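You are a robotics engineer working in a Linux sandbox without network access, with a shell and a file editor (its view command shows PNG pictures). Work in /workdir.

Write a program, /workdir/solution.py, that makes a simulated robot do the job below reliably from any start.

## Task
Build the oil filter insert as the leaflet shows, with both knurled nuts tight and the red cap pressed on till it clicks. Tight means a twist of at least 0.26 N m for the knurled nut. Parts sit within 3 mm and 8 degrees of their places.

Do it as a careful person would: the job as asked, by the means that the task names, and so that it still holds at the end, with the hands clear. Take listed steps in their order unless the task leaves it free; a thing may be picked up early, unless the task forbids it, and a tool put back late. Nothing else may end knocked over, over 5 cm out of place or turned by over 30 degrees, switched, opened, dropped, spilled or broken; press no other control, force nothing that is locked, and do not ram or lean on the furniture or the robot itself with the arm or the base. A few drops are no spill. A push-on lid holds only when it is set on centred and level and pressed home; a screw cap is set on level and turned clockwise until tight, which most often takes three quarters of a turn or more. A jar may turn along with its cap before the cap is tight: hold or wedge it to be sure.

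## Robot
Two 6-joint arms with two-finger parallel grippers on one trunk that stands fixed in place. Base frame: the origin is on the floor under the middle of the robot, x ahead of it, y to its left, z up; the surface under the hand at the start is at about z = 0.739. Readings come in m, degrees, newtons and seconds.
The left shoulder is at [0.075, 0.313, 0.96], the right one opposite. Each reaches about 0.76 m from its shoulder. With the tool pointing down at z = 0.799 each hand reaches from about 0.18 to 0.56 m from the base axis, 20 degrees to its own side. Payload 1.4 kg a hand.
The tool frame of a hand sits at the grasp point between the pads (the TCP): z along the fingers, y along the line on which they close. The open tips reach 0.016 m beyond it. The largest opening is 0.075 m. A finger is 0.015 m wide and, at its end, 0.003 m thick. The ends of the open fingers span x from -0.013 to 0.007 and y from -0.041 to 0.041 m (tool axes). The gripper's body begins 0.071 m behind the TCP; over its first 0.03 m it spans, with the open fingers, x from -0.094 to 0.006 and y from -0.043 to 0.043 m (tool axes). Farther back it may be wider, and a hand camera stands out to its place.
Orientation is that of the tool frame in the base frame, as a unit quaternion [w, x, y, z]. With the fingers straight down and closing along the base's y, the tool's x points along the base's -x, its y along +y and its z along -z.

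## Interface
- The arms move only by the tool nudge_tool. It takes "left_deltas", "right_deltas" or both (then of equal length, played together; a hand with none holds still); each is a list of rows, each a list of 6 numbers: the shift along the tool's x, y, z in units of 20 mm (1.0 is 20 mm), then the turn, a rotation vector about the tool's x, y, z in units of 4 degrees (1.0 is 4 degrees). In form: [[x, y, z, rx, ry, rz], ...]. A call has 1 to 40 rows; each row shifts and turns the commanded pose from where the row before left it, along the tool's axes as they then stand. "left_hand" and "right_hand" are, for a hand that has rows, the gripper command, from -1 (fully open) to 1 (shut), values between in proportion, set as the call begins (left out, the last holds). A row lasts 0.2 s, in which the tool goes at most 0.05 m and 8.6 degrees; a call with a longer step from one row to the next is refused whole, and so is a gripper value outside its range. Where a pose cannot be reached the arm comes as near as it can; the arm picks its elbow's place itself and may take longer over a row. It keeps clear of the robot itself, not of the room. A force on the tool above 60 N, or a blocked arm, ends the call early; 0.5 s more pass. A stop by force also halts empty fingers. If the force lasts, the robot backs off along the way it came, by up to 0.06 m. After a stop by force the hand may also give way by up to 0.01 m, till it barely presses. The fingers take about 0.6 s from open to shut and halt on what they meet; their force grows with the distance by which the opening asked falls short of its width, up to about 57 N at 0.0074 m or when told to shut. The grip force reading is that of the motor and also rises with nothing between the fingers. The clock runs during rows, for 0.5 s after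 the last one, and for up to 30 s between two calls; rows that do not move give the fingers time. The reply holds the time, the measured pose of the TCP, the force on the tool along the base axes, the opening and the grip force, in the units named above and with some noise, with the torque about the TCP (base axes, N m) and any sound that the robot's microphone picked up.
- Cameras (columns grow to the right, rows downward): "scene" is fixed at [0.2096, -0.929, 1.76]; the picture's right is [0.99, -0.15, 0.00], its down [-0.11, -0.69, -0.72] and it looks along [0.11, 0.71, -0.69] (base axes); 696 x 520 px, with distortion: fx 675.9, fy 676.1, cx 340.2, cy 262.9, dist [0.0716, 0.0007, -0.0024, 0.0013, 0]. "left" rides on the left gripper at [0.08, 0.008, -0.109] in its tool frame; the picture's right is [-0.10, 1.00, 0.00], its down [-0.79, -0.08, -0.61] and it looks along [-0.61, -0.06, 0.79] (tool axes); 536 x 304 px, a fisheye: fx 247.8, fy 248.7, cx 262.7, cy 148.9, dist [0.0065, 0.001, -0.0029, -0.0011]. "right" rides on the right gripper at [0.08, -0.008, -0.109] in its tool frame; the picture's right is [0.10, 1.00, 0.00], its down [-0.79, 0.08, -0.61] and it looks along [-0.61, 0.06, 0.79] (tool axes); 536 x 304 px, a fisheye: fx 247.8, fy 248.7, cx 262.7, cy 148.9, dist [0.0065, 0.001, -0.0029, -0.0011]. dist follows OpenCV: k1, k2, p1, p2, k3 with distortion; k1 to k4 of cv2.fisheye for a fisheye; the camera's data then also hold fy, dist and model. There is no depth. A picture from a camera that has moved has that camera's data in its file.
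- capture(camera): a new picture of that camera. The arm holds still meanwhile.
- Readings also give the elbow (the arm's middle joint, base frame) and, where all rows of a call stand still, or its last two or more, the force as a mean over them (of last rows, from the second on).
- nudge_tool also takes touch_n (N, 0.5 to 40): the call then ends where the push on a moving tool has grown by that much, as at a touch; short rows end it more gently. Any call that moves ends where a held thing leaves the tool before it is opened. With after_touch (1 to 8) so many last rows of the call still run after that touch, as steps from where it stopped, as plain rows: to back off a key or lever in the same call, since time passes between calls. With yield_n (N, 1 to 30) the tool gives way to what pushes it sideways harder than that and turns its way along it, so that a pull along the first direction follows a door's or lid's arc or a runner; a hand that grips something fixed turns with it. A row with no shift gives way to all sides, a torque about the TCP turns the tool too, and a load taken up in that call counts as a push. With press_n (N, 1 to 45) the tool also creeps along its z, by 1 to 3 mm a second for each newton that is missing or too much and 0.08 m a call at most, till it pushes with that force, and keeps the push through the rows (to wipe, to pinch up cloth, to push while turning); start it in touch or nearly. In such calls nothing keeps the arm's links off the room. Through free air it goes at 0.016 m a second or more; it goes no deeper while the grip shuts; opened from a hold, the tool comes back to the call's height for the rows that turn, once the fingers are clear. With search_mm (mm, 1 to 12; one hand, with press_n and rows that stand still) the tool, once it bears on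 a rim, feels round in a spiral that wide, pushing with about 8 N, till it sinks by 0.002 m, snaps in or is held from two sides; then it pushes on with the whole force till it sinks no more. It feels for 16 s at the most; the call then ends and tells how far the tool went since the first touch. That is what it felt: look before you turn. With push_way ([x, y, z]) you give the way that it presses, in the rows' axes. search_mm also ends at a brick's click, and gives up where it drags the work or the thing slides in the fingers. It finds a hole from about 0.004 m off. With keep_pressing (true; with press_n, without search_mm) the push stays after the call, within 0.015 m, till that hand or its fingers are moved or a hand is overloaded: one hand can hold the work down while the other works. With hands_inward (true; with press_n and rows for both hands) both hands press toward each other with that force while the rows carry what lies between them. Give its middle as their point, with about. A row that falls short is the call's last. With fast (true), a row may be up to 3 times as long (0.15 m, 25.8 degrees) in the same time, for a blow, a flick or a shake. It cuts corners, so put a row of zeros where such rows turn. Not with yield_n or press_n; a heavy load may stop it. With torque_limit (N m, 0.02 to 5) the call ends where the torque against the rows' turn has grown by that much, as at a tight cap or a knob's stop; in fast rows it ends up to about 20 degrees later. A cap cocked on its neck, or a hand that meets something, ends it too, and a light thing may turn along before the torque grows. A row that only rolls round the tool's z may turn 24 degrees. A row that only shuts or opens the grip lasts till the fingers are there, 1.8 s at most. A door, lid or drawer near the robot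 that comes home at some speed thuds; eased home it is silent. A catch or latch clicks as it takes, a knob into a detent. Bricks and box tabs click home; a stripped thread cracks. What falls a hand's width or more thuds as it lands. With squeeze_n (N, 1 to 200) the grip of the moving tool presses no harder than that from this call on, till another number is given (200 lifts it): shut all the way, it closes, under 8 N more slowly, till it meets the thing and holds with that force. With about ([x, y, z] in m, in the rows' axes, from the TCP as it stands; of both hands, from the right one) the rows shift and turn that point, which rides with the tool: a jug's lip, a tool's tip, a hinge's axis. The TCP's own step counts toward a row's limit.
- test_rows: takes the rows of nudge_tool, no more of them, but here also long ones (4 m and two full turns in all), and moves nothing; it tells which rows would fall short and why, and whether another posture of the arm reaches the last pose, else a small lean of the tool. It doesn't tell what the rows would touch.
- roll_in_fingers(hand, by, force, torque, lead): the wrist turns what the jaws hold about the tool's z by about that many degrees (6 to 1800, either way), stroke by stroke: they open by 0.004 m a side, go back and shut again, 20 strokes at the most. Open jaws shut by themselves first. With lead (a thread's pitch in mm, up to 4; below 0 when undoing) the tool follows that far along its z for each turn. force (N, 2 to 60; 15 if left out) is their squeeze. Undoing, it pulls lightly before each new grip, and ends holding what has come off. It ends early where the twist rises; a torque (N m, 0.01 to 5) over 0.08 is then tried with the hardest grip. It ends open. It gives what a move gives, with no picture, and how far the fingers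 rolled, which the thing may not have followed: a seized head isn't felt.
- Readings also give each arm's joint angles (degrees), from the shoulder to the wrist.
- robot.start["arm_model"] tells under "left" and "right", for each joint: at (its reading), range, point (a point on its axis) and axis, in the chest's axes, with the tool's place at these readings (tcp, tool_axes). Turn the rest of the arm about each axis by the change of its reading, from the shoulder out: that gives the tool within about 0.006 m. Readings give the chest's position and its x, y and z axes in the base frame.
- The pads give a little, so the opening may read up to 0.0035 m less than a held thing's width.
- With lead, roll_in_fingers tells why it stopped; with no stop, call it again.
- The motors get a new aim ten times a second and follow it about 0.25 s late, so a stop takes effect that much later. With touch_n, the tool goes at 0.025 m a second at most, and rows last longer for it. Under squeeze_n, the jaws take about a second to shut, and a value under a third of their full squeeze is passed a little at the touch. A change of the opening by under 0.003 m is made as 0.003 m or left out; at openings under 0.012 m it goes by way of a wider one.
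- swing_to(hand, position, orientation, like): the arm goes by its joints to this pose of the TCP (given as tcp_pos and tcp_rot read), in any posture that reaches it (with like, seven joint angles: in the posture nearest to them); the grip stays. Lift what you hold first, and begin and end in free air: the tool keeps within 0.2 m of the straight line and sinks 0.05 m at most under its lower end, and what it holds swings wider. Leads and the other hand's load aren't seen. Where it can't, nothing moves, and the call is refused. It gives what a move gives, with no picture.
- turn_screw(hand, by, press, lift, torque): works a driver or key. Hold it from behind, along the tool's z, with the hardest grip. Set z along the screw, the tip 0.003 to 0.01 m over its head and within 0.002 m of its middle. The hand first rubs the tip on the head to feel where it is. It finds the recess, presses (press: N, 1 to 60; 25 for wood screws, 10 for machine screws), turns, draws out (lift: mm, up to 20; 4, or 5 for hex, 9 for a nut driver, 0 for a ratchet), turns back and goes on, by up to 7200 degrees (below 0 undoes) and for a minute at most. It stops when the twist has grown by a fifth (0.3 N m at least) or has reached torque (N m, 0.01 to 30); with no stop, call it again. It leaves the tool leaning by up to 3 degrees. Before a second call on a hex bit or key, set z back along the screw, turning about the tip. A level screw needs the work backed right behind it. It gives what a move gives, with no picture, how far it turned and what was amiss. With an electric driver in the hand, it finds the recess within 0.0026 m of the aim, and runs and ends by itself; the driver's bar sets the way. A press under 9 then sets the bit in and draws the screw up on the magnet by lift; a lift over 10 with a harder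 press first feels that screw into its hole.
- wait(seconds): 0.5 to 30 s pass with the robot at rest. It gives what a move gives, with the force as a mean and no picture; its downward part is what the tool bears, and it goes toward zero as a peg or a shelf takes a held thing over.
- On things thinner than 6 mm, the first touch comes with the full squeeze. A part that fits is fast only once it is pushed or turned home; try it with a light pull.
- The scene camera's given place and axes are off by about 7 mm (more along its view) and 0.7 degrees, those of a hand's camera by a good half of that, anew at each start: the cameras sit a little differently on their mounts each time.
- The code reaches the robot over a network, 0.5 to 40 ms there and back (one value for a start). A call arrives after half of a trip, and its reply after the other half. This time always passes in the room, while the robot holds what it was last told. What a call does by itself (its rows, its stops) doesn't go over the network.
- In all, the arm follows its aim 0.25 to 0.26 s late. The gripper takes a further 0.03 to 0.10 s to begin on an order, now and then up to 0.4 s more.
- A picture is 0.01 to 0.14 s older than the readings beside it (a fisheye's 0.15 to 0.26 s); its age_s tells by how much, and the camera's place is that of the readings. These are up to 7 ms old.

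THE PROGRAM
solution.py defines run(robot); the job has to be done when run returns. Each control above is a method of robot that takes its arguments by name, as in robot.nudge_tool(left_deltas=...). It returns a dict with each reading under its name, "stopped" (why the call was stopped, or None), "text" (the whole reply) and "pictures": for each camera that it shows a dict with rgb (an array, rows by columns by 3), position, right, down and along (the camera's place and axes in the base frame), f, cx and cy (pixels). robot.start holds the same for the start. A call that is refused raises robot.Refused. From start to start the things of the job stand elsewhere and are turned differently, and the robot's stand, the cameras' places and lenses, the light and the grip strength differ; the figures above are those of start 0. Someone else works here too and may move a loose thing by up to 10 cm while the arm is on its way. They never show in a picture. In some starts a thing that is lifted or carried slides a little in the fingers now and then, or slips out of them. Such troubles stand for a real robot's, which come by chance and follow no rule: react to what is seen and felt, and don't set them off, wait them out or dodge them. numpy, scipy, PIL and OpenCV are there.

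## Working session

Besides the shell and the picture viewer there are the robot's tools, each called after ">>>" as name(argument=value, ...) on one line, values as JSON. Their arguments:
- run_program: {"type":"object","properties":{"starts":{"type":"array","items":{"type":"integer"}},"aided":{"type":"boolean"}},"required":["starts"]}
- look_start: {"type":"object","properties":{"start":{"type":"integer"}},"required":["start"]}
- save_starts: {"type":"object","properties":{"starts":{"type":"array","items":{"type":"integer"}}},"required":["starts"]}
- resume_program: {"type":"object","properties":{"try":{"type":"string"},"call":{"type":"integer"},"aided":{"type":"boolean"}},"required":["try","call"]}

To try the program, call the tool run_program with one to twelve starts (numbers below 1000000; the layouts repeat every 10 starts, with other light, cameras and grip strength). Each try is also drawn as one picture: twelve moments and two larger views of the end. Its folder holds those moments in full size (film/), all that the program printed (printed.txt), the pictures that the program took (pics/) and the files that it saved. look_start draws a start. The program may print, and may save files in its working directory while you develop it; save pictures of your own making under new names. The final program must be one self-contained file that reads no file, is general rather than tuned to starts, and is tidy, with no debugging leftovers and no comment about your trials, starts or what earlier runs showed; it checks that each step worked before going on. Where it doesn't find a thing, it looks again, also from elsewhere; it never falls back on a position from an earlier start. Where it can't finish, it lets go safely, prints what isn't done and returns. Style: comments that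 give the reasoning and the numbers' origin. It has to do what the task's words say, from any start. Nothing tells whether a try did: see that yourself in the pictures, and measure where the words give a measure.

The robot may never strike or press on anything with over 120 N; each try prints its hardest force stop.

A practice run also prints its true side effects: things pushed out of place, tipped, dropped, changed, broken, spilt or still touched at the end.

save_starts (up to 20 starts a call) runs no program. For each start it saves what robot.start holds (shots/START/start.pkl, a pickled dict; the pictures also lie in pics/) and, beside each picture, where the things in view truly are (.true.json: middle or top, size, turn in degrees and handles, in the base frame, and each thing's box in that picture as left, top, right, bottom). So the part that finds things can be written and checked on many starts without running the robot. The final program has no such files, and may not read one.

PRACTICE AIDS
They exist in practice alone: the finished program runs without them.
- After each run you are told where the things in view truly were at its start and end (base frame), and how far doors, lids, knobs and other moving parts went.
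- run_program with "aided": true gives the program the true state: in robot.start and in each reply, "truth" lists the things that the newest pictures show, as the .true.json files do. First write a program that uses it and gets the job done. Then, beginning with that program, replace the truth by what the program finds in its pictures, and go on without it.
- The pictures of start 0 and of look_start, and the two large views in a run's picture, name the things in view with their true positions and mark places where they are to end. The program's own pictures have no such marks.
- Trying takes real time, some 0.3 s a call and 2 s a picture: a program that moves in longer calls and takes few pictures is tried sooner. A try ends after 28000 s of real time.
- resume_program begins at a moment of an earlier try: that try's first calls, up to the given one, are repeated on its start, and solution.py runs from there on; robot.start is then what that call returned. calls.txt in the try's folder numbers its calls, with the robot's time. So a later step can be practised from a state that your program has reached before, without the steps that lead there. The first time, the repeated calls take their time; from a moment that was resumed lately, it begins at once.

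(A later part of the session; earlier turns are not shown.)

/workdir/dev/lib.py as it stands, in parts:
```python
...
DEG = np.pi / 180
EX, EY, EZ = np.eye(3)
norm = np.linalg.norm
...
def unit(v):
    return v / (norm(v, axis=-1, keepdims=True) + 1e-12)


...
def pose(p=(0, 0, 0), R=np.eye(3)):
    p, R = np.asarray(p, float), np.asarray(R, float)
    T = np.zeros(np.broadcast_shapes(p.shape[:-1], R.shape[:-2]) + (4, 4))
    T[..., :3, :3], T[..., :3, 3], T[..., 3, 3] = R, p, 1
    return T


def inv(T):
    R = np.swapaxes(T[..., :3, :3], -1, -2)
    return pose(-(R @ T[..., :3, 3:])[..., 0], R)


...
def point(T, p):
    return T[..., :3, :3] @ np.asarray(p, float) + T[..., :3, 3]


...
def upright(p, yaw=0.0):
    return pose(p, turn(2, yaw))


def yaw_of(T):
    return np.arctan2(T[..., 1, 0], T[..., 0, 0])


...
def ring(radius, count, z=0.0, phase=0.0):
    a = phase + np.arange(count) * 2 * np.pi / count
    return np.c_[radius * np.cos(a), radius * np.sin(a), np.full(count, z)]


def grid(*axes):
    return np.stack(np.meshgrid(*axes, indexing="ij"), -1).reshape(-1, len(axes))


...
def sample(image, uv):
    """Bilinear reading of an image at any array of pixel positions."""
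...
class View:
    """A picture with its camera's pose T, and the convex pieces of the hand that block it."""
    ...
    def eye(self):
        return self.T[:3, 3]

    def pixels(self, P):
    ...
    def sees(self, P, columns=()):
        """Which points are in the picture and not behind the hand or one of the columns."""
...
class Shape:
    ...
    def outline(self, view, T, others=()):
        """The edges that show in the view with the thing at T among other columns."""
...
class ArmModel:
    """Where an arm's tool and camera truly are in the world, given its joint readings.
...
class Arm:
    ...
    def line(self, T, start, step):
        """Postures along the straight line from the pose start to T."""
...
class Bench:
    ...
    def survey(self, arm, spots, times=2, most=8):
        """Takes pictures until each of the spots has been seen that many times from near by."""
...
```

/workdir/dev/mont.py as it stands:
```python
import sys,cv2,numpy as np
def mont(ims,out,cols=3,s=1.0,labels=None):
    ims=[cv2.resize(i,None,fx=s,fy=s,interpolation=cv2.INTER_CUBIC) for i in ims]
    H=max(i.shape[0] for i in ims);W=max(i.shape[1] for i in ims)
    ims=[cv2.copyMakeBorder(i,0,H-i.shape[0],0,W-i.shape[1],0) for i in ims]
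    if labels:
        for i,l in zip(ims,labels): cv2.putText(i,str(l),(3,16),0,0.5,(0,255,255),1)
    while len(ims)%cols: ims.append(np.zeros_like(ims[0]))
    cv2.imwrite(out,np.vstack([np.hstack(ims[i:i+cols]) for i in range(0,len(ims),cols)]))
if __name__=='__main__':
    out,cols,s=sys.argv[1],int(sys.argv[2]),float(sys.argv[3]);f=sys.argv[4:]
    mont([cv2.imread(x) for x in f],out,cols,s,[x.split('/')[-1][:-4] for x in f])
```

>>> run_program(starts=[0,1,2,3,4,5,6,7,8,9], aided=true)

```text
start 0: the program ran to its end; ended at 213 s after 100 calls; force stops 0; side effects: none; picture: runs/009_start0/film.png
truly, at the start (base frame, m): filter candle middle [0.41, 0.287, 0.811], turned -86.0 degrees; filter candle middle [0.465, 0.291, 0.811], turned -86.0 degrees; filter candle middle [0.414, 0.231, 0.811], turned -86.0 degrees; filter candle middle [0.47, 0.235, 0.811], turned -86.0 degrees; filter candle middle [0.38, -0.123, 0.811], turned -89.0 degrees; filter candle middle [0.436, -0.122, 0.811], turned -89.0 degrees; filter candle middle [0.381, -0.179, 0.811], turned -89.0 degrees; filter candle middle [0.437, -0.178, 0.811], turned -89.0 degrees; distance tube middle [0.312, 0.464, 0.821], turned -84.0 degrees; distance tube middle [0.324, 0.348, 0.821], turned -84.0 degrees; bronze bush middle [0.312, 0.239, 0.754], turned -147.0 degrees; drive shaft middle [0.318, 0.406, 0.826], turned -84.0 degrees; top plate middle [0.48, -0.3, 0.75], turned -93.0 degrees; gear wheel middle [0.312, 0.013, 0.746], turned 176.0 degrees; retaining cap middle [0.409, 0.397, 0.747], turned -70.0 degrees; knurled nut middle [0.315, -0.076, 0.747], turned -8.0 degrees
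truly, at the end (base frame, m): filter candle middle [0.41, 0.287, 0.811], turned -86.0 degrees; filter candle middle [0.465, 0.291, 0.811], turned -86.0 degrees; filter candle middle [0.414, 0.231, 0.811], turned -86.0 degrees; filter candle middle [0.47, 0.235, 0.811], turned -86.0 degrees; filter candle middle [0.38, -0.123, 0.811], turned -89.0 degrees; filter candle middle [0.436, -0.122, 0.811], turned -89.0 degrees; filter candle middle [0.381, -0.179, 0.811], turned -89.0 degrees; filter candle middle [0.437, -0.178, 0.811], turned -89.0 degrees; distance tube middle [0.312, 0.464, 0.821], turned -84.0 degrees; distance tube middle [0.324, 0.348, 0.821], turned -84.0 degrees; bronze bush middle [0.312, 0.239, 0.754], turned -147.0 degrees; drive shaft middle [0.318, 0.406, 0.826], turned -84.0 degrees; top plate middle [0.48, -0.3, 0.75], turned -93.0 degrees; gear wheel middle [0.312, 0.013, 0.746], turned 176.0 degrees; retaining cap middle [0.409, 0.397, 0.747], turned -70.0 degrees; knurled nut middle [0.315, -0.076, 0.747], turned -8.0 degrees
cpu 5.408385288 views 31 [12, 12]

start 1: the program ran to its end; ended at 213 s after 105 calls; force stops 0; side effects: none; picture: runs/009_start1/film.png
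truly, at the start (base frame, m): filter candle middle [0.487, 0.209, 0.806], turned -94.0 degrees; filter candle middle [0.543, 0.205, 0.806], turned -94.0 degrees; filter candle middle [0.484, 0.153, 0.806], turned -94.0 degrees; filter candle middle [0.54, 0.149, 0.806], turned -94.0 degrees; filter candle middle [0.498, -0.122, 0.806], turned -103.0 degrees; filter candle middle [0.552, -0.135, 0.806], turned -103.0 degrees; filter candle middle [0.485, -0.177, 0.806], turned -103.0 degrees; filter candle middle [0.54, -0.19, 0.806], turned -103.0 degrees; distance tube middle [0.491, 0.444, 0.816], turned -116.0 degrees; distance tube middle [0.439, 0.34, 0.816], turned -116.0 degrees; bronze bush middle [0.631, 0.158, 0.749], turned -132.0 degrees; drive shaft middle [0.465, 0.392, 0.82], turned -116.0 degrees; top plate middle [0.524, -0.329, 0.745], turned -96.0 degrees; gear wheel middle [0.376, -0.211, 0.741], turned -92.0 degrees; retaining cap middle [0.686, 0.289, 0.742], turned 158.0 degrees; knurled nut middle [0.408, 0.106, 0.742], turned -160.0 degrees
truly, at the end (base frame, m): filter candle middle [0.498, -0.122, 0.806], turned -103.0 degrees; filter candle middle [0.552, -0.135, 0.806], turned -103.0 degrees; filter candle middle [0.485, -0.177, 0.806], turned -103.0 degrees; filter candle middle [0.54, -0.19, 0.806], turned -103.0 degrees; distance tube middle [0.491, 0.444, 0.816], turned -116.0 degrees; distance tube middle [0.439, 0.34, 0.816], turned -116.0 degrees; bronze bush middle [0.631, 0.158, 0.749], turned -132.0 degrees; drive shaft middle [0.465, 0.392, 0.82], turned -116.0 degrees; top plate middle [0.524, -0.329, 0.745], turned -96.0 degrees; gear wheel middle [0.376, -0.211, 0.741], turned -92.0 degrees; retaining cap middle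 [0.686, 0.289, 0.742], turned 158.0 degrees; knurled nut middle [0.408, 0.106, 0.742], turned -160.0 degrees; knurled nut middle [0.404, -0.142, 0.742], turned 104.0 degrees; shaft holder middle [0.465, 0.392, 0.762], turned -116.0 degrees; red hydraulic hose middle [0.43, -0.533, 0.739]; red hydraulic hose middle [0.431, -0.651, 0.739]
cpu 5.203597203 views 33 [10, 11]

start 2: the program ran to its end; ended at 206 s after 102 calls; force stops 0; side effects: none; picture: runs/009_start2/film.png
truly, at the start (base frame, m): filter candle middle [0.449, 0.291, 0.804], turned -92.0 degrees; filter candle middle [0.505, 0.288, 0.804], turned -92.0 degrees; filter candle middle [0.447, 0.235, 0.804], turned -92.0 degrees; filter candle middle [0.503, 0.232, 0.804], turned -92.0 degrees; filter candle middle [0.492, -0.105, 0.804], turned -83.0 degrees; filter candle middle [0.548, -0.098, 0.804], turned -83.0 degrees; filter candle middle [0.5, -0.161, 0.804], turned -83.0 degrees; filter candle middle [0.555, -0.154, 0.804], turned -83.0 degrees; distance tube middle [0.525, 0.481, 0.815], turned -101.0 degrees; distance tube middle [0.504, 0.367, 0.815], turned -101.0 degrees; bronze bush middle [0.426, 0.449, 0.747], turned -129.0 degrees; drive shaft middle [0.514, 0.424, 0.819], turned -101.0 degrees; top plate middle [0.529, -0.278, 0.744], turned -88.0 degrees; gear wheel middle [0.393, -0.076, 0.74], turned 79.0 degrees; retaining cap middle [0.583, 0.219, 0.74], turned 79.0 degrees; knurled nut middle [0.527, -0.04, 0.741], turned 82.0 degrees
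truly, at the end (base frame, m): filter candle middle [0.449, 0.291, 0.804], turned -92.0 degrees; filter candle middle [0.505, 0.288, 0.804], turned -92.0 degrees; filter candle middle [0.447, 0.235, 0.804], turned -92.0 degrees; filter candle middle [0.503, 0.232, 0.804], turned -92.0 degrees; filter candle middle [0.492, -0.105, 0.804], turned -83.0 degrees; filter candle middle [0.548, -0.098, 0.804], turned -83.0 degrees; filter candle middle [0.5, -0.161, 0.804], turned -83.0 degrees; filter candle middle [0.555, -0.154, 0.804], turned -83.0 degrees; distance tube middle [0.525, 0.481, 0.815], turned -101.0 degrees; distance tube middle [0.504, 0.367, 0.815], turned -101.0 degrees; bronze bush middle [0.426, 0.449, 0.747], turned -129.0 degrees; drive shaft middle [0.514, 0.424, 0.819], turned -101.0 degrees; top plate middle [0.529, -0.278, 0.744], turned -88.0 degrees; gear wheel middle [0.393, -0.076, 0.74], turned 79.0 degrees; retaining cap middle [0.583, 0.219, 0.74], turned 79.0 degrees; knurled nut middle [0.527, -0.04, 0.741], turned 82.0 degrees
cpu 5.186999997 views 32 [13, 13]

start 3: the program ran to its end; ended at 189 s after 90 calls; force stops 0; side effects: none; picture: runs/009_start3/film.png
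truly, at the start (base frame, m): filter candle middle [0.373, 0.377, 0.802], turned -79.0 degrees; filter candle middle [0.428, 0.388, 0.802], turned -79.0 degrees; filter candle middle [0.384, 0.322, 0.802], turned -79.0 degrees; filter candle middle [0.439, 0.333, 0.802], turned -79.0 degrees; filter candle middle [0.471, -0.008, 0.802], turned -88.0 degrees; filter candle middle [0.527, -0.006, 0.802], turned -88.0 degrees; filter candle middle [0.474, -0.064, 0.802], turned -88.0 degrees; filter candle middle [0.53, -0.062, 0.802], turned -88.0 degrees; distance tube middle [0.377, 0.578, 0.813], turned -94.0 degrees; distance tube middle [0.368, 0.463, 0.813], turned -94.0 degrees; bronze bush middle [0.527, 0.344, 0.745], turned 39.0 degrees; drive shaft middle [0.372, 0.52, 0.817], turned -94.0 degrees; top plate middle [0.593, -0.191, 0.742], turned 13.0 degrees; gear wheel middle [0.355, -0.099, 0.738], turned -98.0 degrees; retaining cap middle [0.247, 0.508, 0.738], turned -43.0 degrees; knurled nut middle [0.426, -0.25, 0.739], turned -118.0 degrees
truly, at the end (base frame, m): filter candle middle [0.373, 0.377, 0.802], turned -79.0 degrees; filter candle middle [0.428, 0.388, 0.802], turned -79.0 degrees; filter candle middle [0.384, 0.322, 0.802], turned -79.0 degrees; filter candle middle [0.439, 0.333, 0.802], turned -79.0 degrees; filter candle middle [0.471, -0.008, 0.802], turned -88.0 degrees; filter candle middle [0.527, -0.006, 0.802], turned -88.0 degrees; filter candle middle [0.474, -0.064, 0.802], turned -88.0 degrees; filter candle middle [0.53, -0.062, 0.802], turned -88.0 degrees; distance tube middle [0.377, 0.578, 0.813], turned -94.0 degrees; distance tube middle [0.368, 0.463, 0.813], turned -94.0 degrees; bronze bush middle [0.527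, 0.344, 0.745], turned 39.0 degrees; drive shaft middle [0.372, 0.52, 0.817], turned -94.0 degrees; top plate middle [0.593, -0.191, 0.742], turned 13.0 degrees; gear wheel middle [0.355, -0.099, 0.738], turned -98.0 degrees; retaining cap middle [0.247, 0.508, 0.738], turned -43.0 degrees; knurled nut middle [0.426, -0.25, 0.739], turned -118.0 degrees
cpu 5.296218618999999 views 28 [10, 13]

start 4: the program ran to its end; ended at 206 s after 96 calls; force stops 0; side effects: none; picture: runs/009_start4/film.png
truly, at the start (base frame, m): filter candle middle [0.325, 0.239, 0.807], turned -107.0 degrees; filter candle middle [0.378, 0.223, 0.807], turned -107.0 degrees; filter candle middle [0.308, 0.186, 0.807], turned -107.0 degrees; filter candle middle [0.362, 0.169, 0.807], turned -107.0 degrees; filter candle middle [0.452, -0.162, 0.807], turned -92.0 degrees; filter candle middle [0.508, -0.164, 0.807], turned -92.0 degrees; filter candle middle [0.45, -0.218, 0.807], turned -92.0 degrees; filter candle middle [0.506, -0.22, 0.807], turned -92.0 degrees; distance tube middle [0.415, 0.426, 0.818], turned -75.0 degrees; distance tube middle [0.444, 0.314, 0.818], turned -75.0 degrees; bronze bush middle [0.561, 0.118, 0.75], turned -82.0 degrees; drive shaft middle [0.43, 0.37, 0.822], turned -75.0 degrees; top plate middle [0.439, -0.354, 0.747], turned -99.0 degrees; gear wheel middle [0.305, -0.095, 0.743], turned -133.0 degrees; retaining cap middle [0.326, 0.014, 0.743], turned -164.0 degrees; knurled nut middle [0.303, -0.349, 0.744], turned 39.0 degrees
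truly, at the end (base frame, m): filter candle middle [0.325, 0.239, 0.807], turned -107.0 degrees; filter candle middle [0.378, 0.223, 0.807], turned -107.0 degrees; filter candle middle [0.308, 0.186, 0.807], turned -107.0 degrees; filter candle middle [0.362, 0.169, 0.807], turned -107.0 degrees; filter candle middle [0.452, -0.162, 0.807], turned -92.0 degrees; filter candle middle [0.508, -0.164, 0.807], turned -92.0 degrees; filter candle middle [0.45, -0.218, 0.807], turned -92.0 degrees; filter candle middle [0.506, -0.22, 0.807], turned -92.0 degrees; distance tube middle [0.415, 0.426, 0.818], turned -75.0 degrees; distance tube middle [0.444, 0.314, 0.818], turned -75.0 degrees; bronze bush middle [0.561, 0.118, 0.75], turned -82.0 degrees; drive shaft middle [0.43, 0.37, 0.822], turned -75.0 degrees; top plate middle [0.439, -0.354, 0.747], turned -99.0 degrees; gear wheel middle [0.305, -0.095, 0.743], turned -133.0 degrees; retaining cap middle [0.326, 0.014, 0.743], turned -164.0 degrees; knurled nut middle [0.303, -0.349, 0.744], turned 39.0 degrees
cpu 5.506405759 views 30 [14, 12]

start 5: the program ran to its end; ended at 205 s after 99 calls; force stops 0; side effects: none; picture: runs/009_start5/film.png
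truly, at the start (base frame, m): filter candle middle [0.449, 0.222, 0.809], turned -86.0 degrees; filter candle middle [0.504, 0.227, 0.809], turned -86.0 degrees; filter candle middle [0.453, 0.167, 0.809], turned -86.0 degrees; filter candle middle [0.509, 0.171, 0.809], turned -86.0 degrees; filter candle middle [0.376, -0.137, 0.809], turned -101.0 degrees; filter candle middle [0.431, -0.148, 0.809], turned -101.0 degrees; filter candle middle [0.365, -0.192, 0.809], turned -101.0 degrees; filter candle middle [0.42, -0.203, 0.809], turned -101.0 degrees; distance tube middle [0.472, 0.423, 0.819], turned -123.0 degrees; distance tube middle [0.408, 0.326, 0.819], turned -123.0 degrees; bronze bush middle [0.608, 0.251, 0.752], turned -173.0 degrees; drive shaft middle [0.44, 0.374, 0.823], turned -123.0 degrees; top plate middle [0.529, -0.34, 0.748], turned 98.0 degrees; gear wheel middle [0.367, 0.057, 0.744], turned 125.0 degrees; retaining cap middle [0.385, 0.173, 0.745], turned -123.0 degrees; knurled nut middle [0.578, 0.191, 0.745], turned 106.0 degrees
truly, at the end (base frame, m): filter candle middle [0.449, 0.222, 0.809], turned -86.0 degrees; filter candle middle [0.504, 0.227, 0.809], turned -86.0 degrees; filter candle middle [0.453, 0.167, 0.809], turned -86.0 degrees; filter candle middle [0.509, 0.171, 0.809], turned -86.0 degrees; filter candle middle [0.376, -0.137, 0.809], turned -101.0 degrees; filter candle middle [0.431, -0.148, 0.809], turned -101.0 degrees; filter candle middle [0.365, -0.192, 0.809], turned -101.0 degrees; filter candle middle [0.42, -0.203, 0.809], turned -101.0 degrees; distance tube middle [0.472, 0.423, 0.819], turned -123.0 degrees; distance tube middle [0.408, 0.326, 0.819], turned -123.0 degrees; bronze bush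 middle [0.608, 0.251, 0.752], turned -173.0 degrees; drive shaft middle [0.44, 0.374, 0.823], turned -123.0 degrees; top plate middle [0.529, -0.34, 0.748], turned 98.0 degrees; gear wheel middle [0.367, 0.057, 0.744], turned 125.0 degrees; retaining cap middle [0.385, 0.173, 0.745], turned -123.0 degrees; knurled nut middle [0.578, 0.191, 0.745], turned 106.0 degrees
cpu 5.254056827 views 31 [12, 13]

start 6: the program ran to its end; ended at 213 s after 105 calls; force stops 0; side effects: none; picture: runs/009_start6/film.png
truly, at the start (base frame, m): filter candle middle [0.467, 0.229, 0.809], turned -103.0 degrees; filter candle middle [0.521, 0.217, 0.809], turned -103.0 degrees; filter candle middle [0.454, 0.174, 0.809], turned -103.0 degrees; filter candle middle [0.509, 0.162, 0.809], turned -103.0 degrees; filter candle middle [0.424, -0.158, 0.809], turned -87.0 degrees; filter candle middle [0.48, -0.155, 0.809], turned -87.0 degrees; filter candle middle [0.427, -0.214, 0.809], turned -87.0 degrees; filter candle middle [0.483, -0.211, 0.809], turned -87.0 degrees; distance tube middle [0.567, 0.418, 0.82], turned -94.0 degrees; distance tube middle [0.559, 0.302, 0.82], turned -94.0 degrees; bronze bush middle [0.383, 0.063, 0.752], turned -48.0 degrees; drive shaft middle [0.563, 0.36, 0.824], turned -94.0 degrees; top plate middle [0.616, -0.349, 0.748], turned 3.0 degrees; gear wheel middle [0.385, -0.041, 0.744], turned -11.0 degrees; retaining cap middle [0.467, 0.347, 0.745], turned -15.0 degrees; knurled nut middle [0.456, 0.099, 0.745], turned 171.0 degrees
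truly, at the end (base frame, m): filter candle middle [0.467, 0.229, 0.809], turned -103.0 degrees; filter candle middle [0.521, 0.217, 0.809], turned -103.0 degrees; filter candle middle [0.454, 0.174, 0.809], turned -103.0 degrees; filter candle middle [0.509, 0.162, 0.809], turned -103.0 degrees; filter candle middle [0.424, -0.158, 0.809], turned -87.0 degrees; filter candle middle [0.48, -0.155, 0.809], turned -87.0 degrees; filter candle middle [0.427, -0.214, 0.809], turned -87.0 degrees; filter candle middle [0.483, -0.211, 0.809], turned -87.0 degrees; distance tube middle [0.567, 0.418, 0.82], turned -94.0 degrees; distance tube middle [0.559, 0.302, 0.82], turned -94.0 degrees; bronze bush middle [0.383, 0.063, 0.752], turned -48.0 degrees; drive shaft middle [0.563, 0.36, 0.824], turned -94.0 degrees; top plate middle [0.616, -0.349, 0.748], turned 3.0 degrees; gear wheel middle [0.385, -0.041, 0.744], turned -11.0 degrees; knurled nut middle [0.456, 0.099, 0.745], turned 171.0 degrees; knurled nut middle [0.561, -0.175, 0.745], turned -88.0 degrees
cpu 5.275171916 views 33 [11, 11]

start 7: the program ran to its end; ended at 216 s after 99 calls; force stops 0; side effects: none; picture: runs/009_start7/film.png
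truly, at the start (base frame, m): filter candle middle [0.372, 0.3, 0.815], turned -92.0 degrees; filter candle middle [0.428, 0.298, 0.815], turned -92.0 degrees; filter candle middle [0.37, 0.244, 0.815], turned -92.0 degrees; filter candle middle [0.426, 0.242, 0.815], turned -92.0 degrees; filter candle middle [0.489, -0.063, 0.815], turned -73.0 degrees; filter candle middle [0.543, -0.047, 0.815], turned -73.0 degrees; filter candle middle [0.506, -0.117, 0.815], turned -73.0 degrees; filter candle middle [0.56, -0.1, 0.815], turned -73.0 degrees; distance tube middle [0.535, 0.511, 0.825], turned -84.0 degrees; distance tube middle [0.547, 0.396, 0.825], turned -84.0 degrees; bronze bush middle [0.33, 0.011, 0.758], turned 0.0 degrees; drive shaft middle [0.541, 0.454, 0.83], turned -84.0 degrees; top plate middle [0.496, -0.264, 0.754], turned 108.0 degrees; gear wheel middle [0.347, -0.24, 0.75], turned 151.0 degrees; retaining cap middle [0.577, 0.26, 0.751], turned 59.0 degrees; knurled nut middle [0.427, -0.043, 0.751], turned 101.0 degrees
truly, at the end (base frame, m): filter candle middle [0.428, 0.298, 0.815], turned -92.0 degrees; filter candle middle [0.37, 0.244, 0.815], turned -92.0 degrees; filter candle middle [0.426, 0.242, 0.815], turned -92.0 degrees; filter candle middle [0.489, -0.063, 0.815], turned -73.0 degrees; filter candle middle [0.543, -0.047, 0.815], turned -73.0 degrees; filter candle middle [0.506, -0.117, 0.815], turned -73.0 degrees; filter candle middle [0.56, -0.1, 0.815], turned -73.0 degrees; distance tube middle [0.535, 0.511, 0.825], turned -84.0 degrees; distance tube middle [0.547, 0.396, 0.825], turned -84.0 degrees; bronze bush middle [0.33, 0.011, 0.758], turned 0.0 degrees; drive shaft middle [0.541, 0.454, 0.83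], turned -84.0 degrees; top plate middle [0.496, -0.264, 0.754], turned 108.0 degrees; gear wheel middle [0.347, -0.24, 0.75], turned 151.0 degrees; retaining cap middle [0.577, 0.26, 0.751], turned 59.0 degrees; knurled nut middle [0.427, -0.043, 0.751], turned 101.0 degrees; knurled nut middle [0.367, -0.107, 0.751], turned 96.0 degrees
cpu 5.328087279 views 31 [12, 13]

start 8: the program ran to its end; ended at 213 s after 99 calls; force stops 0; side effects: none; picture: runs/009_start8/film.png
truly, at the start (base frame, m): filter candle middle [0.413, 0.223, 0.81], turned -73.0 degrees; filter candle middle [0.467, 0.239, 0.81], turned -73.0 degrees; filter candle middle [0.429, 0.169, 0.81], turned -73.0 degrees; filter candle middle [0.483, 0.185, 0.81], turned -73.0 degrees; filter candle middle [0.418, -0.134, 0.81], turned -87.0 degrees; filter candle middle [0.473, -0.13, 0.81], turned -87.0 degrees; filter candle middle [0.421, -0.189, 0.81], turned -87.0 degrees; filter candle middle [0.477, -0.186, 0.81], turned -87.0 degrees; distance tube middle [0.525, 0.437, 0.821], turned -58.0 degrees; distance tube middle [0.587, 0.338, 0.821], turned -58.0 degrees; bronze bush middle [0.427, 0.379, 0.753], turned 179.0 degrees; drive shaft middle [0.556, 0.388, 0.825], turned -58.0 degrees; top plate middle [0.53, -0.344, 0.749], turned -73.0 degrees; gear wheel middle [0.339, -0.216, 0.745], turned 96.0 degrees; retaining cap middle [0.321, 0.046, 0.746], turned 51.0 degrees; knurled nut middle [0.345, -0.008, 0.746], turned 63.0 degrees
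truly, at the end (base frame, m): filter candle middle [0.467, 0.239, 0.81], turned -73.0 degrees; filter candle middle [0.429, 0.169, 0.81], turned -73.0 degrees; filter candle middle [0.483, 0.185, 0.81], turned -73.0 degrees; filter candle middle [0.418, -0.134, 0.81], turned -87.0 degrees; filter candle middle [0.473, -0.13, 0.81], turned -87.0 degrees; filter candle middle [0.421, -0.189, 0.81], turned -87.0 degrees; filter candle middle [0.477, -0.186, 0.81], turned -87.0 degrees; distance tube middle [0.525, 0.437, 0.821], turned -58.0 degrees; distance tube middle [0.587, 0.338, 0.821], turned -58.0 degrees; drive shaft middle [0.556, 0.388, 0.825], turned -58.0 degrees; top plate middle [0.53, -0.344, 0.749], turned -73.0 degrees; gear wheel middle [0.339, -0.216, 0.745], turned 96.0 degrees; knurled nut middle [0.345, -0.008, 0.746], turned 63.0 degrees; knurled nut middle [0.603, -0.192, 0.746], turned 159.0 degrees; red hydraulic hose middle [0.397, -0.517, 0.744]; clamping nut middle [0.466, 0.517, 0.746], turned -93.0 degrees
cpu 5.4452575539999994 views 31 [13, 12]

start 9: the program ran to its end; ended at 219 s after 105 calls; force stops 0; side effects: none; picture: runs/009_start9/film.png
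truly, at the start (base frame, m): filter candle middle [0.502, 0.186, 0.812], turned -86.0 degrees; filter candle middle [0.558, 0.19, 0.812], turned -86.0 degrees; filter candle middle [0.506, 0.13, 0.812], turned -86.0 degrees; filter candle middle [0.562, 0.134, 0.812], turned -86.0 degrees; filter candle middle [0.382, -0.18, 0.812], turned -78.0 degrees; filter candle middle [0.437, -0.168, 0.812], turned -78.0 degrees; filter candle middle [0.394, -0.235, 0.812], turned -78.0 degrees; filter candle middle [0.448, -0.223, 0.812], turned -78.0 degrees; distance tube middle [0.493, 0.395, 0.823], turned -54.0 degrees; distance tube middle [0.561, 0.302, 0.823], turned -54.0 degrees; bronze bush middle [0.394, 0.274, 0.755], turned -54.0 degrees; drive shaft middle [0.527, 0.349, 0.827], turned -54.0 degrees; top plate middle [0.648, -0.341, 0.751], turned -169.0 degrees; gear wheel middle [0.503, -0.373, 0.747], turned -107.0 degrees; retaining cap middle [0.446, -0.061, 0.748], turned -177.0 degrees; knurled nut middle [0.482, 0.067, 0.748], turned -161.0 degrees
truly, at the end (base frame, m): filter candle middle [0.502, 0.186, 0.812], turned -86.0 degrees; filter candle middle [0.558, 0.19, 0.812], turned -86.0 degrees; filter candle middle [0.506, 0.13, 0.812], turned -86.0 degrees; filter candle middle [0.562, 0.134, 0.812], turned -86.0 degrees; filter candle middle [0.382, -0.18, 0.812], turned -78.0 degrees; filter candle middle [0.437, -0.168, 0.812], turned -78.0 degrees; filter candle middle [0.394, -0.235, 0.812], turned -78.0 degrees; filter candle middle [0.448, -0.223, 0.812], turned -78.0 degrees; distance tube middle [0.493, 0.395, 0.823], turned -54.0 degrees; distance tube middle [0.561, 0.302, 0.823], turned -54.0 degrees; bronze bush middle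 [0.394, 0.274, 0.755], turned -54.0 degrees; drive shaft middle [0.527, 0.349, 0.827], turned -54.0 degrees; top plate middle [0.648, -0.341, 0.751], turned -169.0 degrees; gear wheel middle [0.503, -0.373, 0.747], turned -107.0 degrees; retaining cap middle [0.446, -0.061, 0.748], turned -177.0 degrees; knurled nut middle [0.482, 0.067, 0.748], turned -161.0 degrees
cpu 5.516218303 views 33 [10, 13]
```

```bash
cd /workdir/dev
cat > sv.py <<'E'
import os;os.environ['OMP_NUM_THREADS']='1'
import lib,time,pickle
from lib import *
from mont import mont
np.set_printoptions(precision=2,suppress=True,linewidth=200)
SC=np.r_[[1e3]*3,[1/DEG]*3]
def load(s):
    d=pickle.load(open(f'/workdir/runs/009_start{s}/survey.pkl','rb'))
    V=[View(*v) for v in d['views']];M=[]
    for m in d['models']:
        a=ArmModel.__new__(ArmModel);a.__dict__=m;M.append(a)
    F=[np.array([.06,.3,.96]),np.array([.06,-.3,.96])];a,b=M[0].stand[:3,3],M[1].stand[:3,3]
    yaw=np.arctan2(*(a-b)[[1,0]])-np.pi/2;W=upright((a+b)/2,yaw)@pose(-(F[0]+F[1])/2)
    tr=[(t['name'],point(W,t['centre']),t.get('yaw',0)*DEG+yaw) for t in d['truth']]
    return V,M,W,tr,d
def draw(v,outline,s=3,box=None,col=(0,255,0),gam=1):
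    uv=v.pixels(outline[:,:3]);c=uv.mean(0) if len(uv) else v.size/2
    w,h=box if box else (int(np.ptp(uv[:,0]))+24,int(np.ptp(uv[:,1]))+24)
    A=np.array([[s,0,(w/2-c[0])*s],[0,s,(h/2-c[1])*s]])
    im=cv2.warpAffine(((v.picture['rgb'][...,::-1]/255.)**gam*255).astype(np.uint8),A,(int(w*s),int(h*s)),flags=cv2.INTER_CUBIC)
    for u in uv@A[:,:2].T+A[:,2]: cv2.circle(im,tuple((u*8).round().astype(int).tolist()),6,col,-1,cv2.LINE_AA,3)
    return im
E
cat > t8.py <<'E'
from sv import *
ims=[]
for s in range(10):
    V,M,W,tr,d=load(s)
    print(s,'base in robot',point(inv(W),[0,0,0])*1e3,-yaw_of(W)/DEG,'span',norm(M[0].stand[:3,3]-M[1].stand[:3,3])*1e3,'dz',(M[0].stand[2,3]-M[1].stand[2,3])*1e3,'table',[t['foot_top_z'][0] for t in d['truth'] if t['name']=='top plate'],'zero',M[0].x[6:12]/DEG,M[1].x[6:12]/DEG)
    xs=.3-np.arange(400)*.0015;ys=.56-np.arange(720)*.0015;G=grid(xs,ys,[.012])
    acc=np.zeros((len(G),3));wt=np.zeros(len(G))+1e-9;cnt=np.zeros(len(G))
    for v in V:
        Gs=G.reshape(400,720,3)[::4,::4].reshape(-1,3)
        ok=cv2.resize(v.sees(Gs).reshape(100,180).astype(np.float32),(720,400)).ravel()>.99
        dd=norm(G-v.eye,axis=1);w=ok*(v.eye[2]/dd**2)**6;cnt+=ok&(dd<.45)
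        acc+=sample(v.light,v.pixels(G))*w[:,None];wt+=w
    im=((acc/wt[:,None])**(1/2.2)*255).astype(np.uint8).reshape(400,720,3)[...,::-1].copy()
    im[(cnt<2).reshape(400,720)]//=2
    for x in (-.2,.1,.2): cv2.line(im,(0,int((.3-x)/.0015)),(719,int((.3-x)/.0015)),(0,255,255))
    for y in (-.4,.4,.5): cv2.line(im,(int((.56-y)/.0015),0),(int((.56-y)/.0015),400),(0,255,255))
    ims.append(im)
mont(ims,'../tmp/m.png',3,.92,list(range(10)))
E
python3 t8.py
```

```text
0 base in robot [482.6   49.12 740.19] 3.606142291736764 span 600.913367826109 dz 1.9003350865345325 table [0.739] zero [-0.84 -0.27  0.3  -2.79 -1.01  0.24] [-0.9  -0.25 -0.08 -1.42 -1.36  0.35]
1 base in robot [582.81   6.95 736.45] -3.4235281622924303 span 604.8732090888029 dz -0.1789260864119846 table [0.734] zero [ 0.94 -0.29  0.76  1.06  2.29  3.64] [ 0.75 -0.01 -0.19  0.46 -1.23  4.41]
2 base in robot [566.01  59.39 736.21] 0.8355344962861176 span 599.446148343078 dz 1.7220438099692648 table [0.733] zero [-0.07 -0.34 -0.36 -0.83  3.74  1.19] [-0.24 -0.78 -0.28  0.66  1.52 -1.84]
3 base in robot [471.03 130.26 735.45] 2.9117212358063833 span 595.2472278863625 dz 2.6516256841674912 table [0.731] zero [-0.68  0.06 -0.66 -0.24  1.97  1.13] [-0.49 -0.5  -0.33  1.92  5.37 -1.42]
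4 base in robot [482.2   -1.45 736.45] -3.6972263426181127 span 600.8878967307386 dz 1.192725852702331 table [0.736] zero [ 0.72  0.81  0.16 -1.13 -2.07 -2.33] [ 0.81  0.12  0.04 -1.9  -1.55 -5.37]
5 base in robot [531.    27.65 740.68] -2.086147856657166 span 598.8987793539599 dz -4.181081143201953 table [0.737] zero [ 0.65 -0.24  0.39  3.52 -0.85  0.44] [ 0.72 -0.5   0.45 -0.36  0.05 -1.21]
6 base in robot [568.73 -19.58 740.58] -2.816841856416934 span 600.775150038937 dz 3.837150910155768 table [0.737] zero [ 0.4  -0.6   0.63 -1.01  0.19  0.54] [ 0.44 -0.62 -0.26  1.84  0.34  0.92]
7 base in robot [522.51  89.16 745.78] 5.563415765085141 span 599.0436127759249 dz 0.5572730284494343 table [0.743] zero [-1.11 -0.31  0.11 -0.24  2.03  5.24] [-1.28  0.04  0.5   0.61 -1.01 -1.88]
8 base in robot [509.95  -2.9  739.47] -3.67221387512313 span 598.9986223757484 dz 2.89580259576519 table [0.738] zero [ 0.56 -0.04  0.87 -1.5  -1.36 -1.82] [0.67 0.03 0.66 0.32 0.93 2.48]
9 base in robot [558.02 -39.1  742.94] 5.534940213475831 span 602.4494694436958 dz 2.0792143696507503 table [0.74] zero [-0.9  -0.31  0.81  0.42  2.82  2.01] [-1.06 -0.08 -0.29  0.73 -0.37  0.11]
```

View /workdir/tmp/m.png

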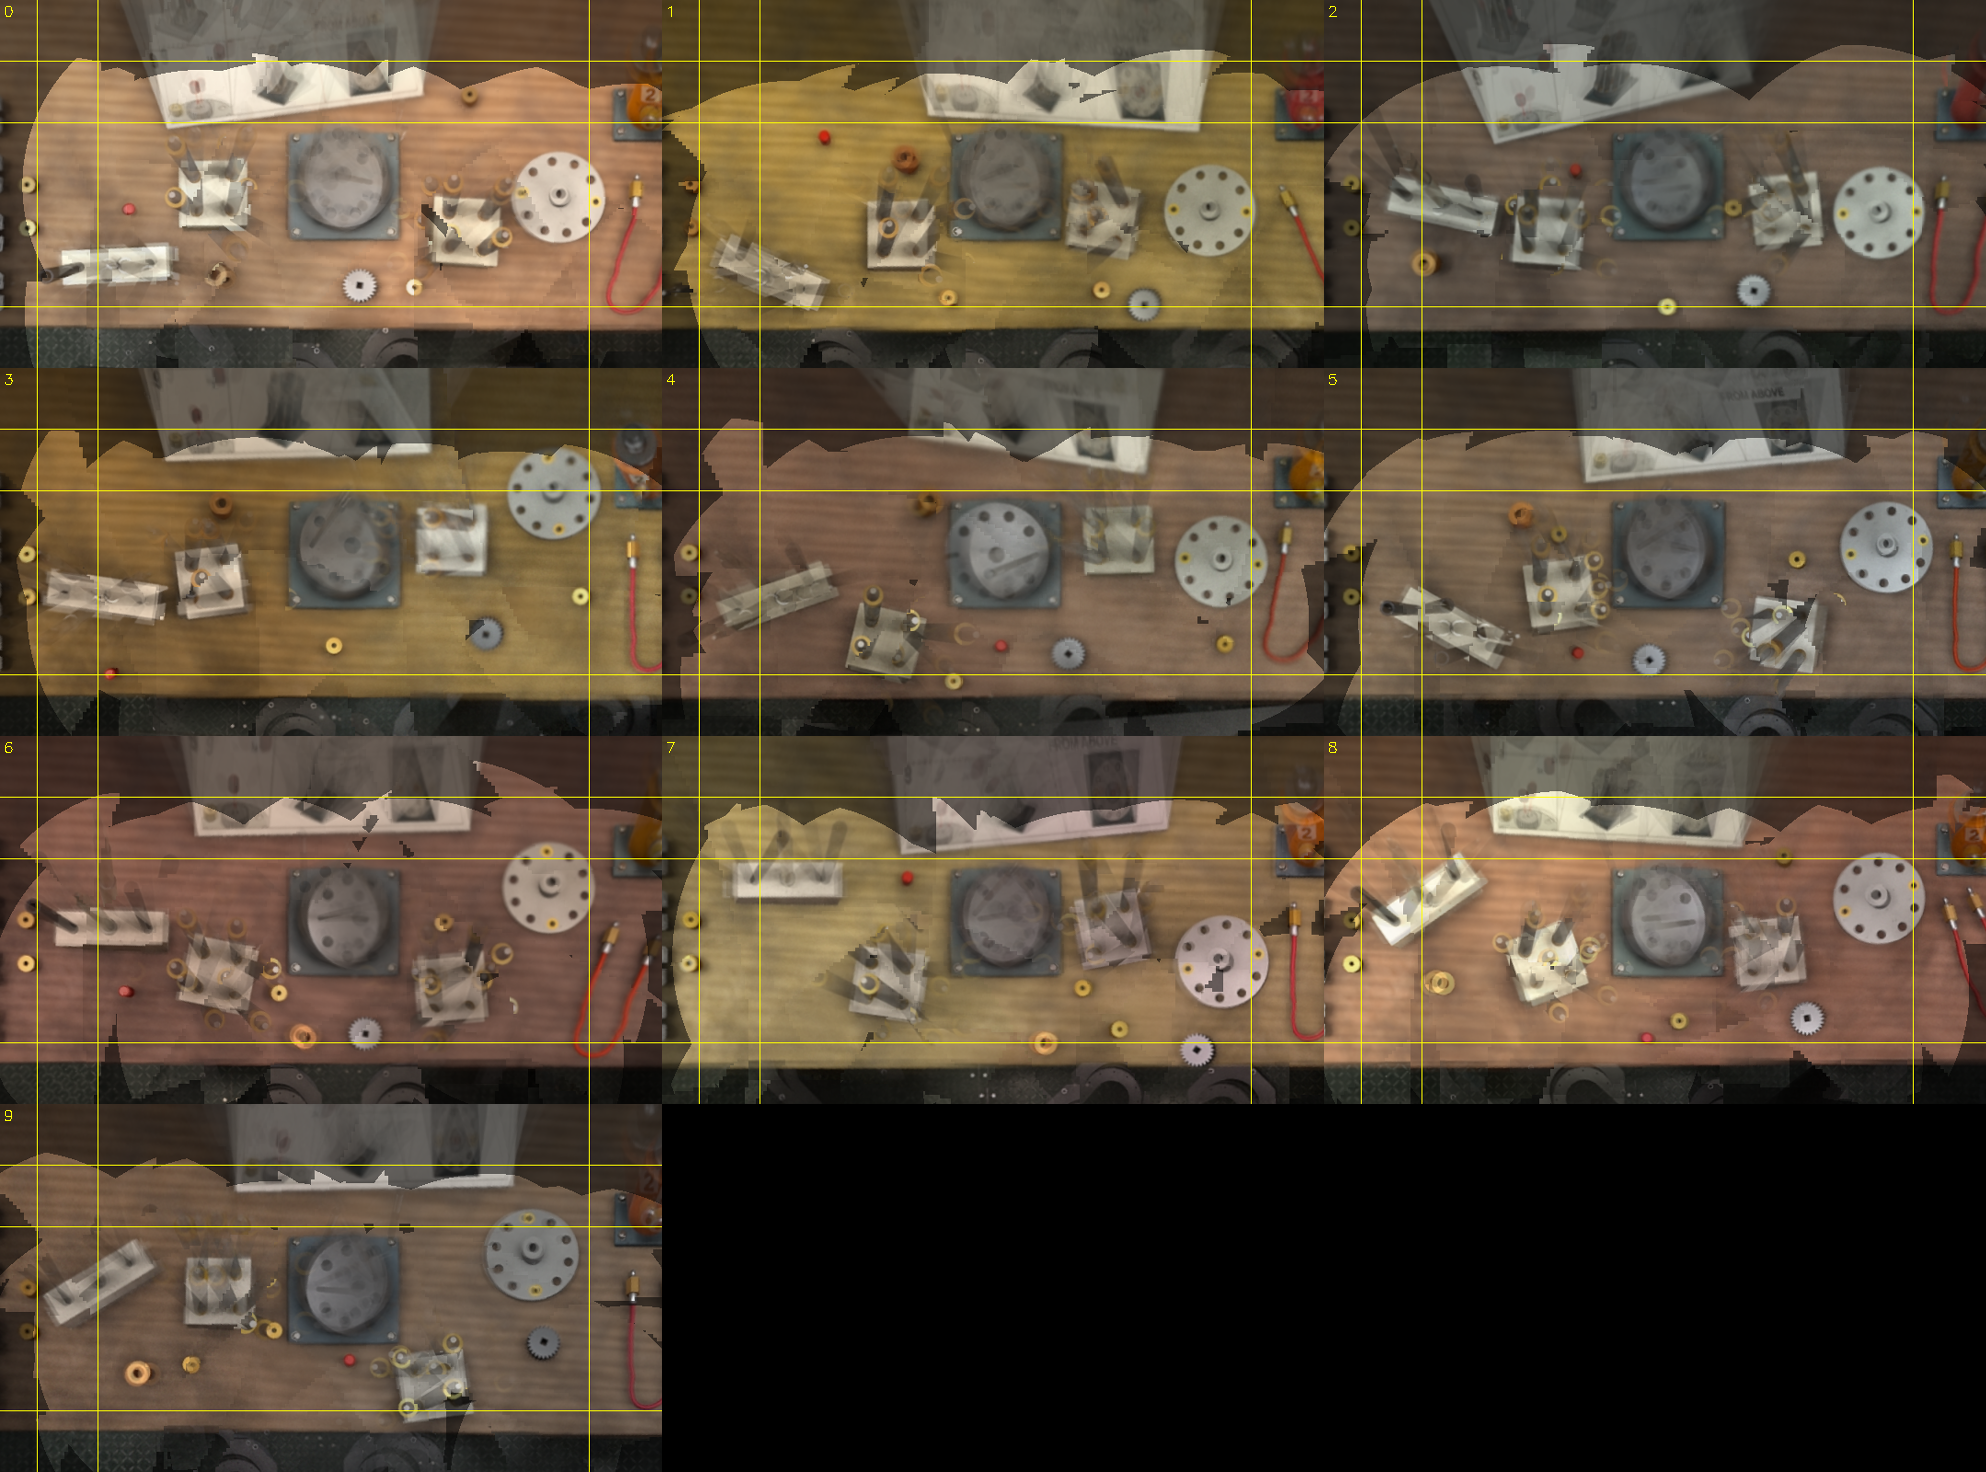

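```bash
cd /workdir/dev; cat > t9.py <<'E'
from sv import *
ims=[]
for name,h in (('bronze bush',.029),('knurled nut',.016),('gear wheel',.014),('retaining cap',.015),('top plate',.022)):
    C=[]
    for s in range(10):
        V,M,W,tr,d=load(s)
        for n,c,y in tr:
            if n!=name: continue
            for v in V:
                P=c+ring(.03,6)
                if v.sees(P).all():
                    e=v.eye-c;C.append((norm(e),np.degrees(np.arcsin(e[2]/norm(e))),s,v.picture,v.T,c))
    for lo,hi in ((20,48),(48,60),(60,90)):
        for D,el,s,p,T,c in sorted([x for x in C if lo<x[1]<hi],key=lambda x:x[0])[:2]:
            v=View(p,T);z=unit(c-v.eye);x=unit(np.cross(z,EZ));y=np.cross(z,x);w=.035 if name!='top plate' else .085
            G=grid(np.linspace(-w,w,300),np.linspace(-w,w,300));P=c+G[:,1:]*x+G[:,:1]*y
            im=cv2.remap(p['rgb'],v.pixels(P).reshape(300,300,2).astype(np.float32),None,cv2.INTER_CUBIC)[...,::-1].copy()
            cv2.putText(im,'s%d d%d el%d'%(s,D*1e3,el),(3,14),0,.5,(255,255,0));ims.append(im)
    while len(ims)%6: ims.append(ims[0]*0)
mont(ims,'../tmp/m.png',6)
E
python3 t9.py
```

```text
(no output)
```

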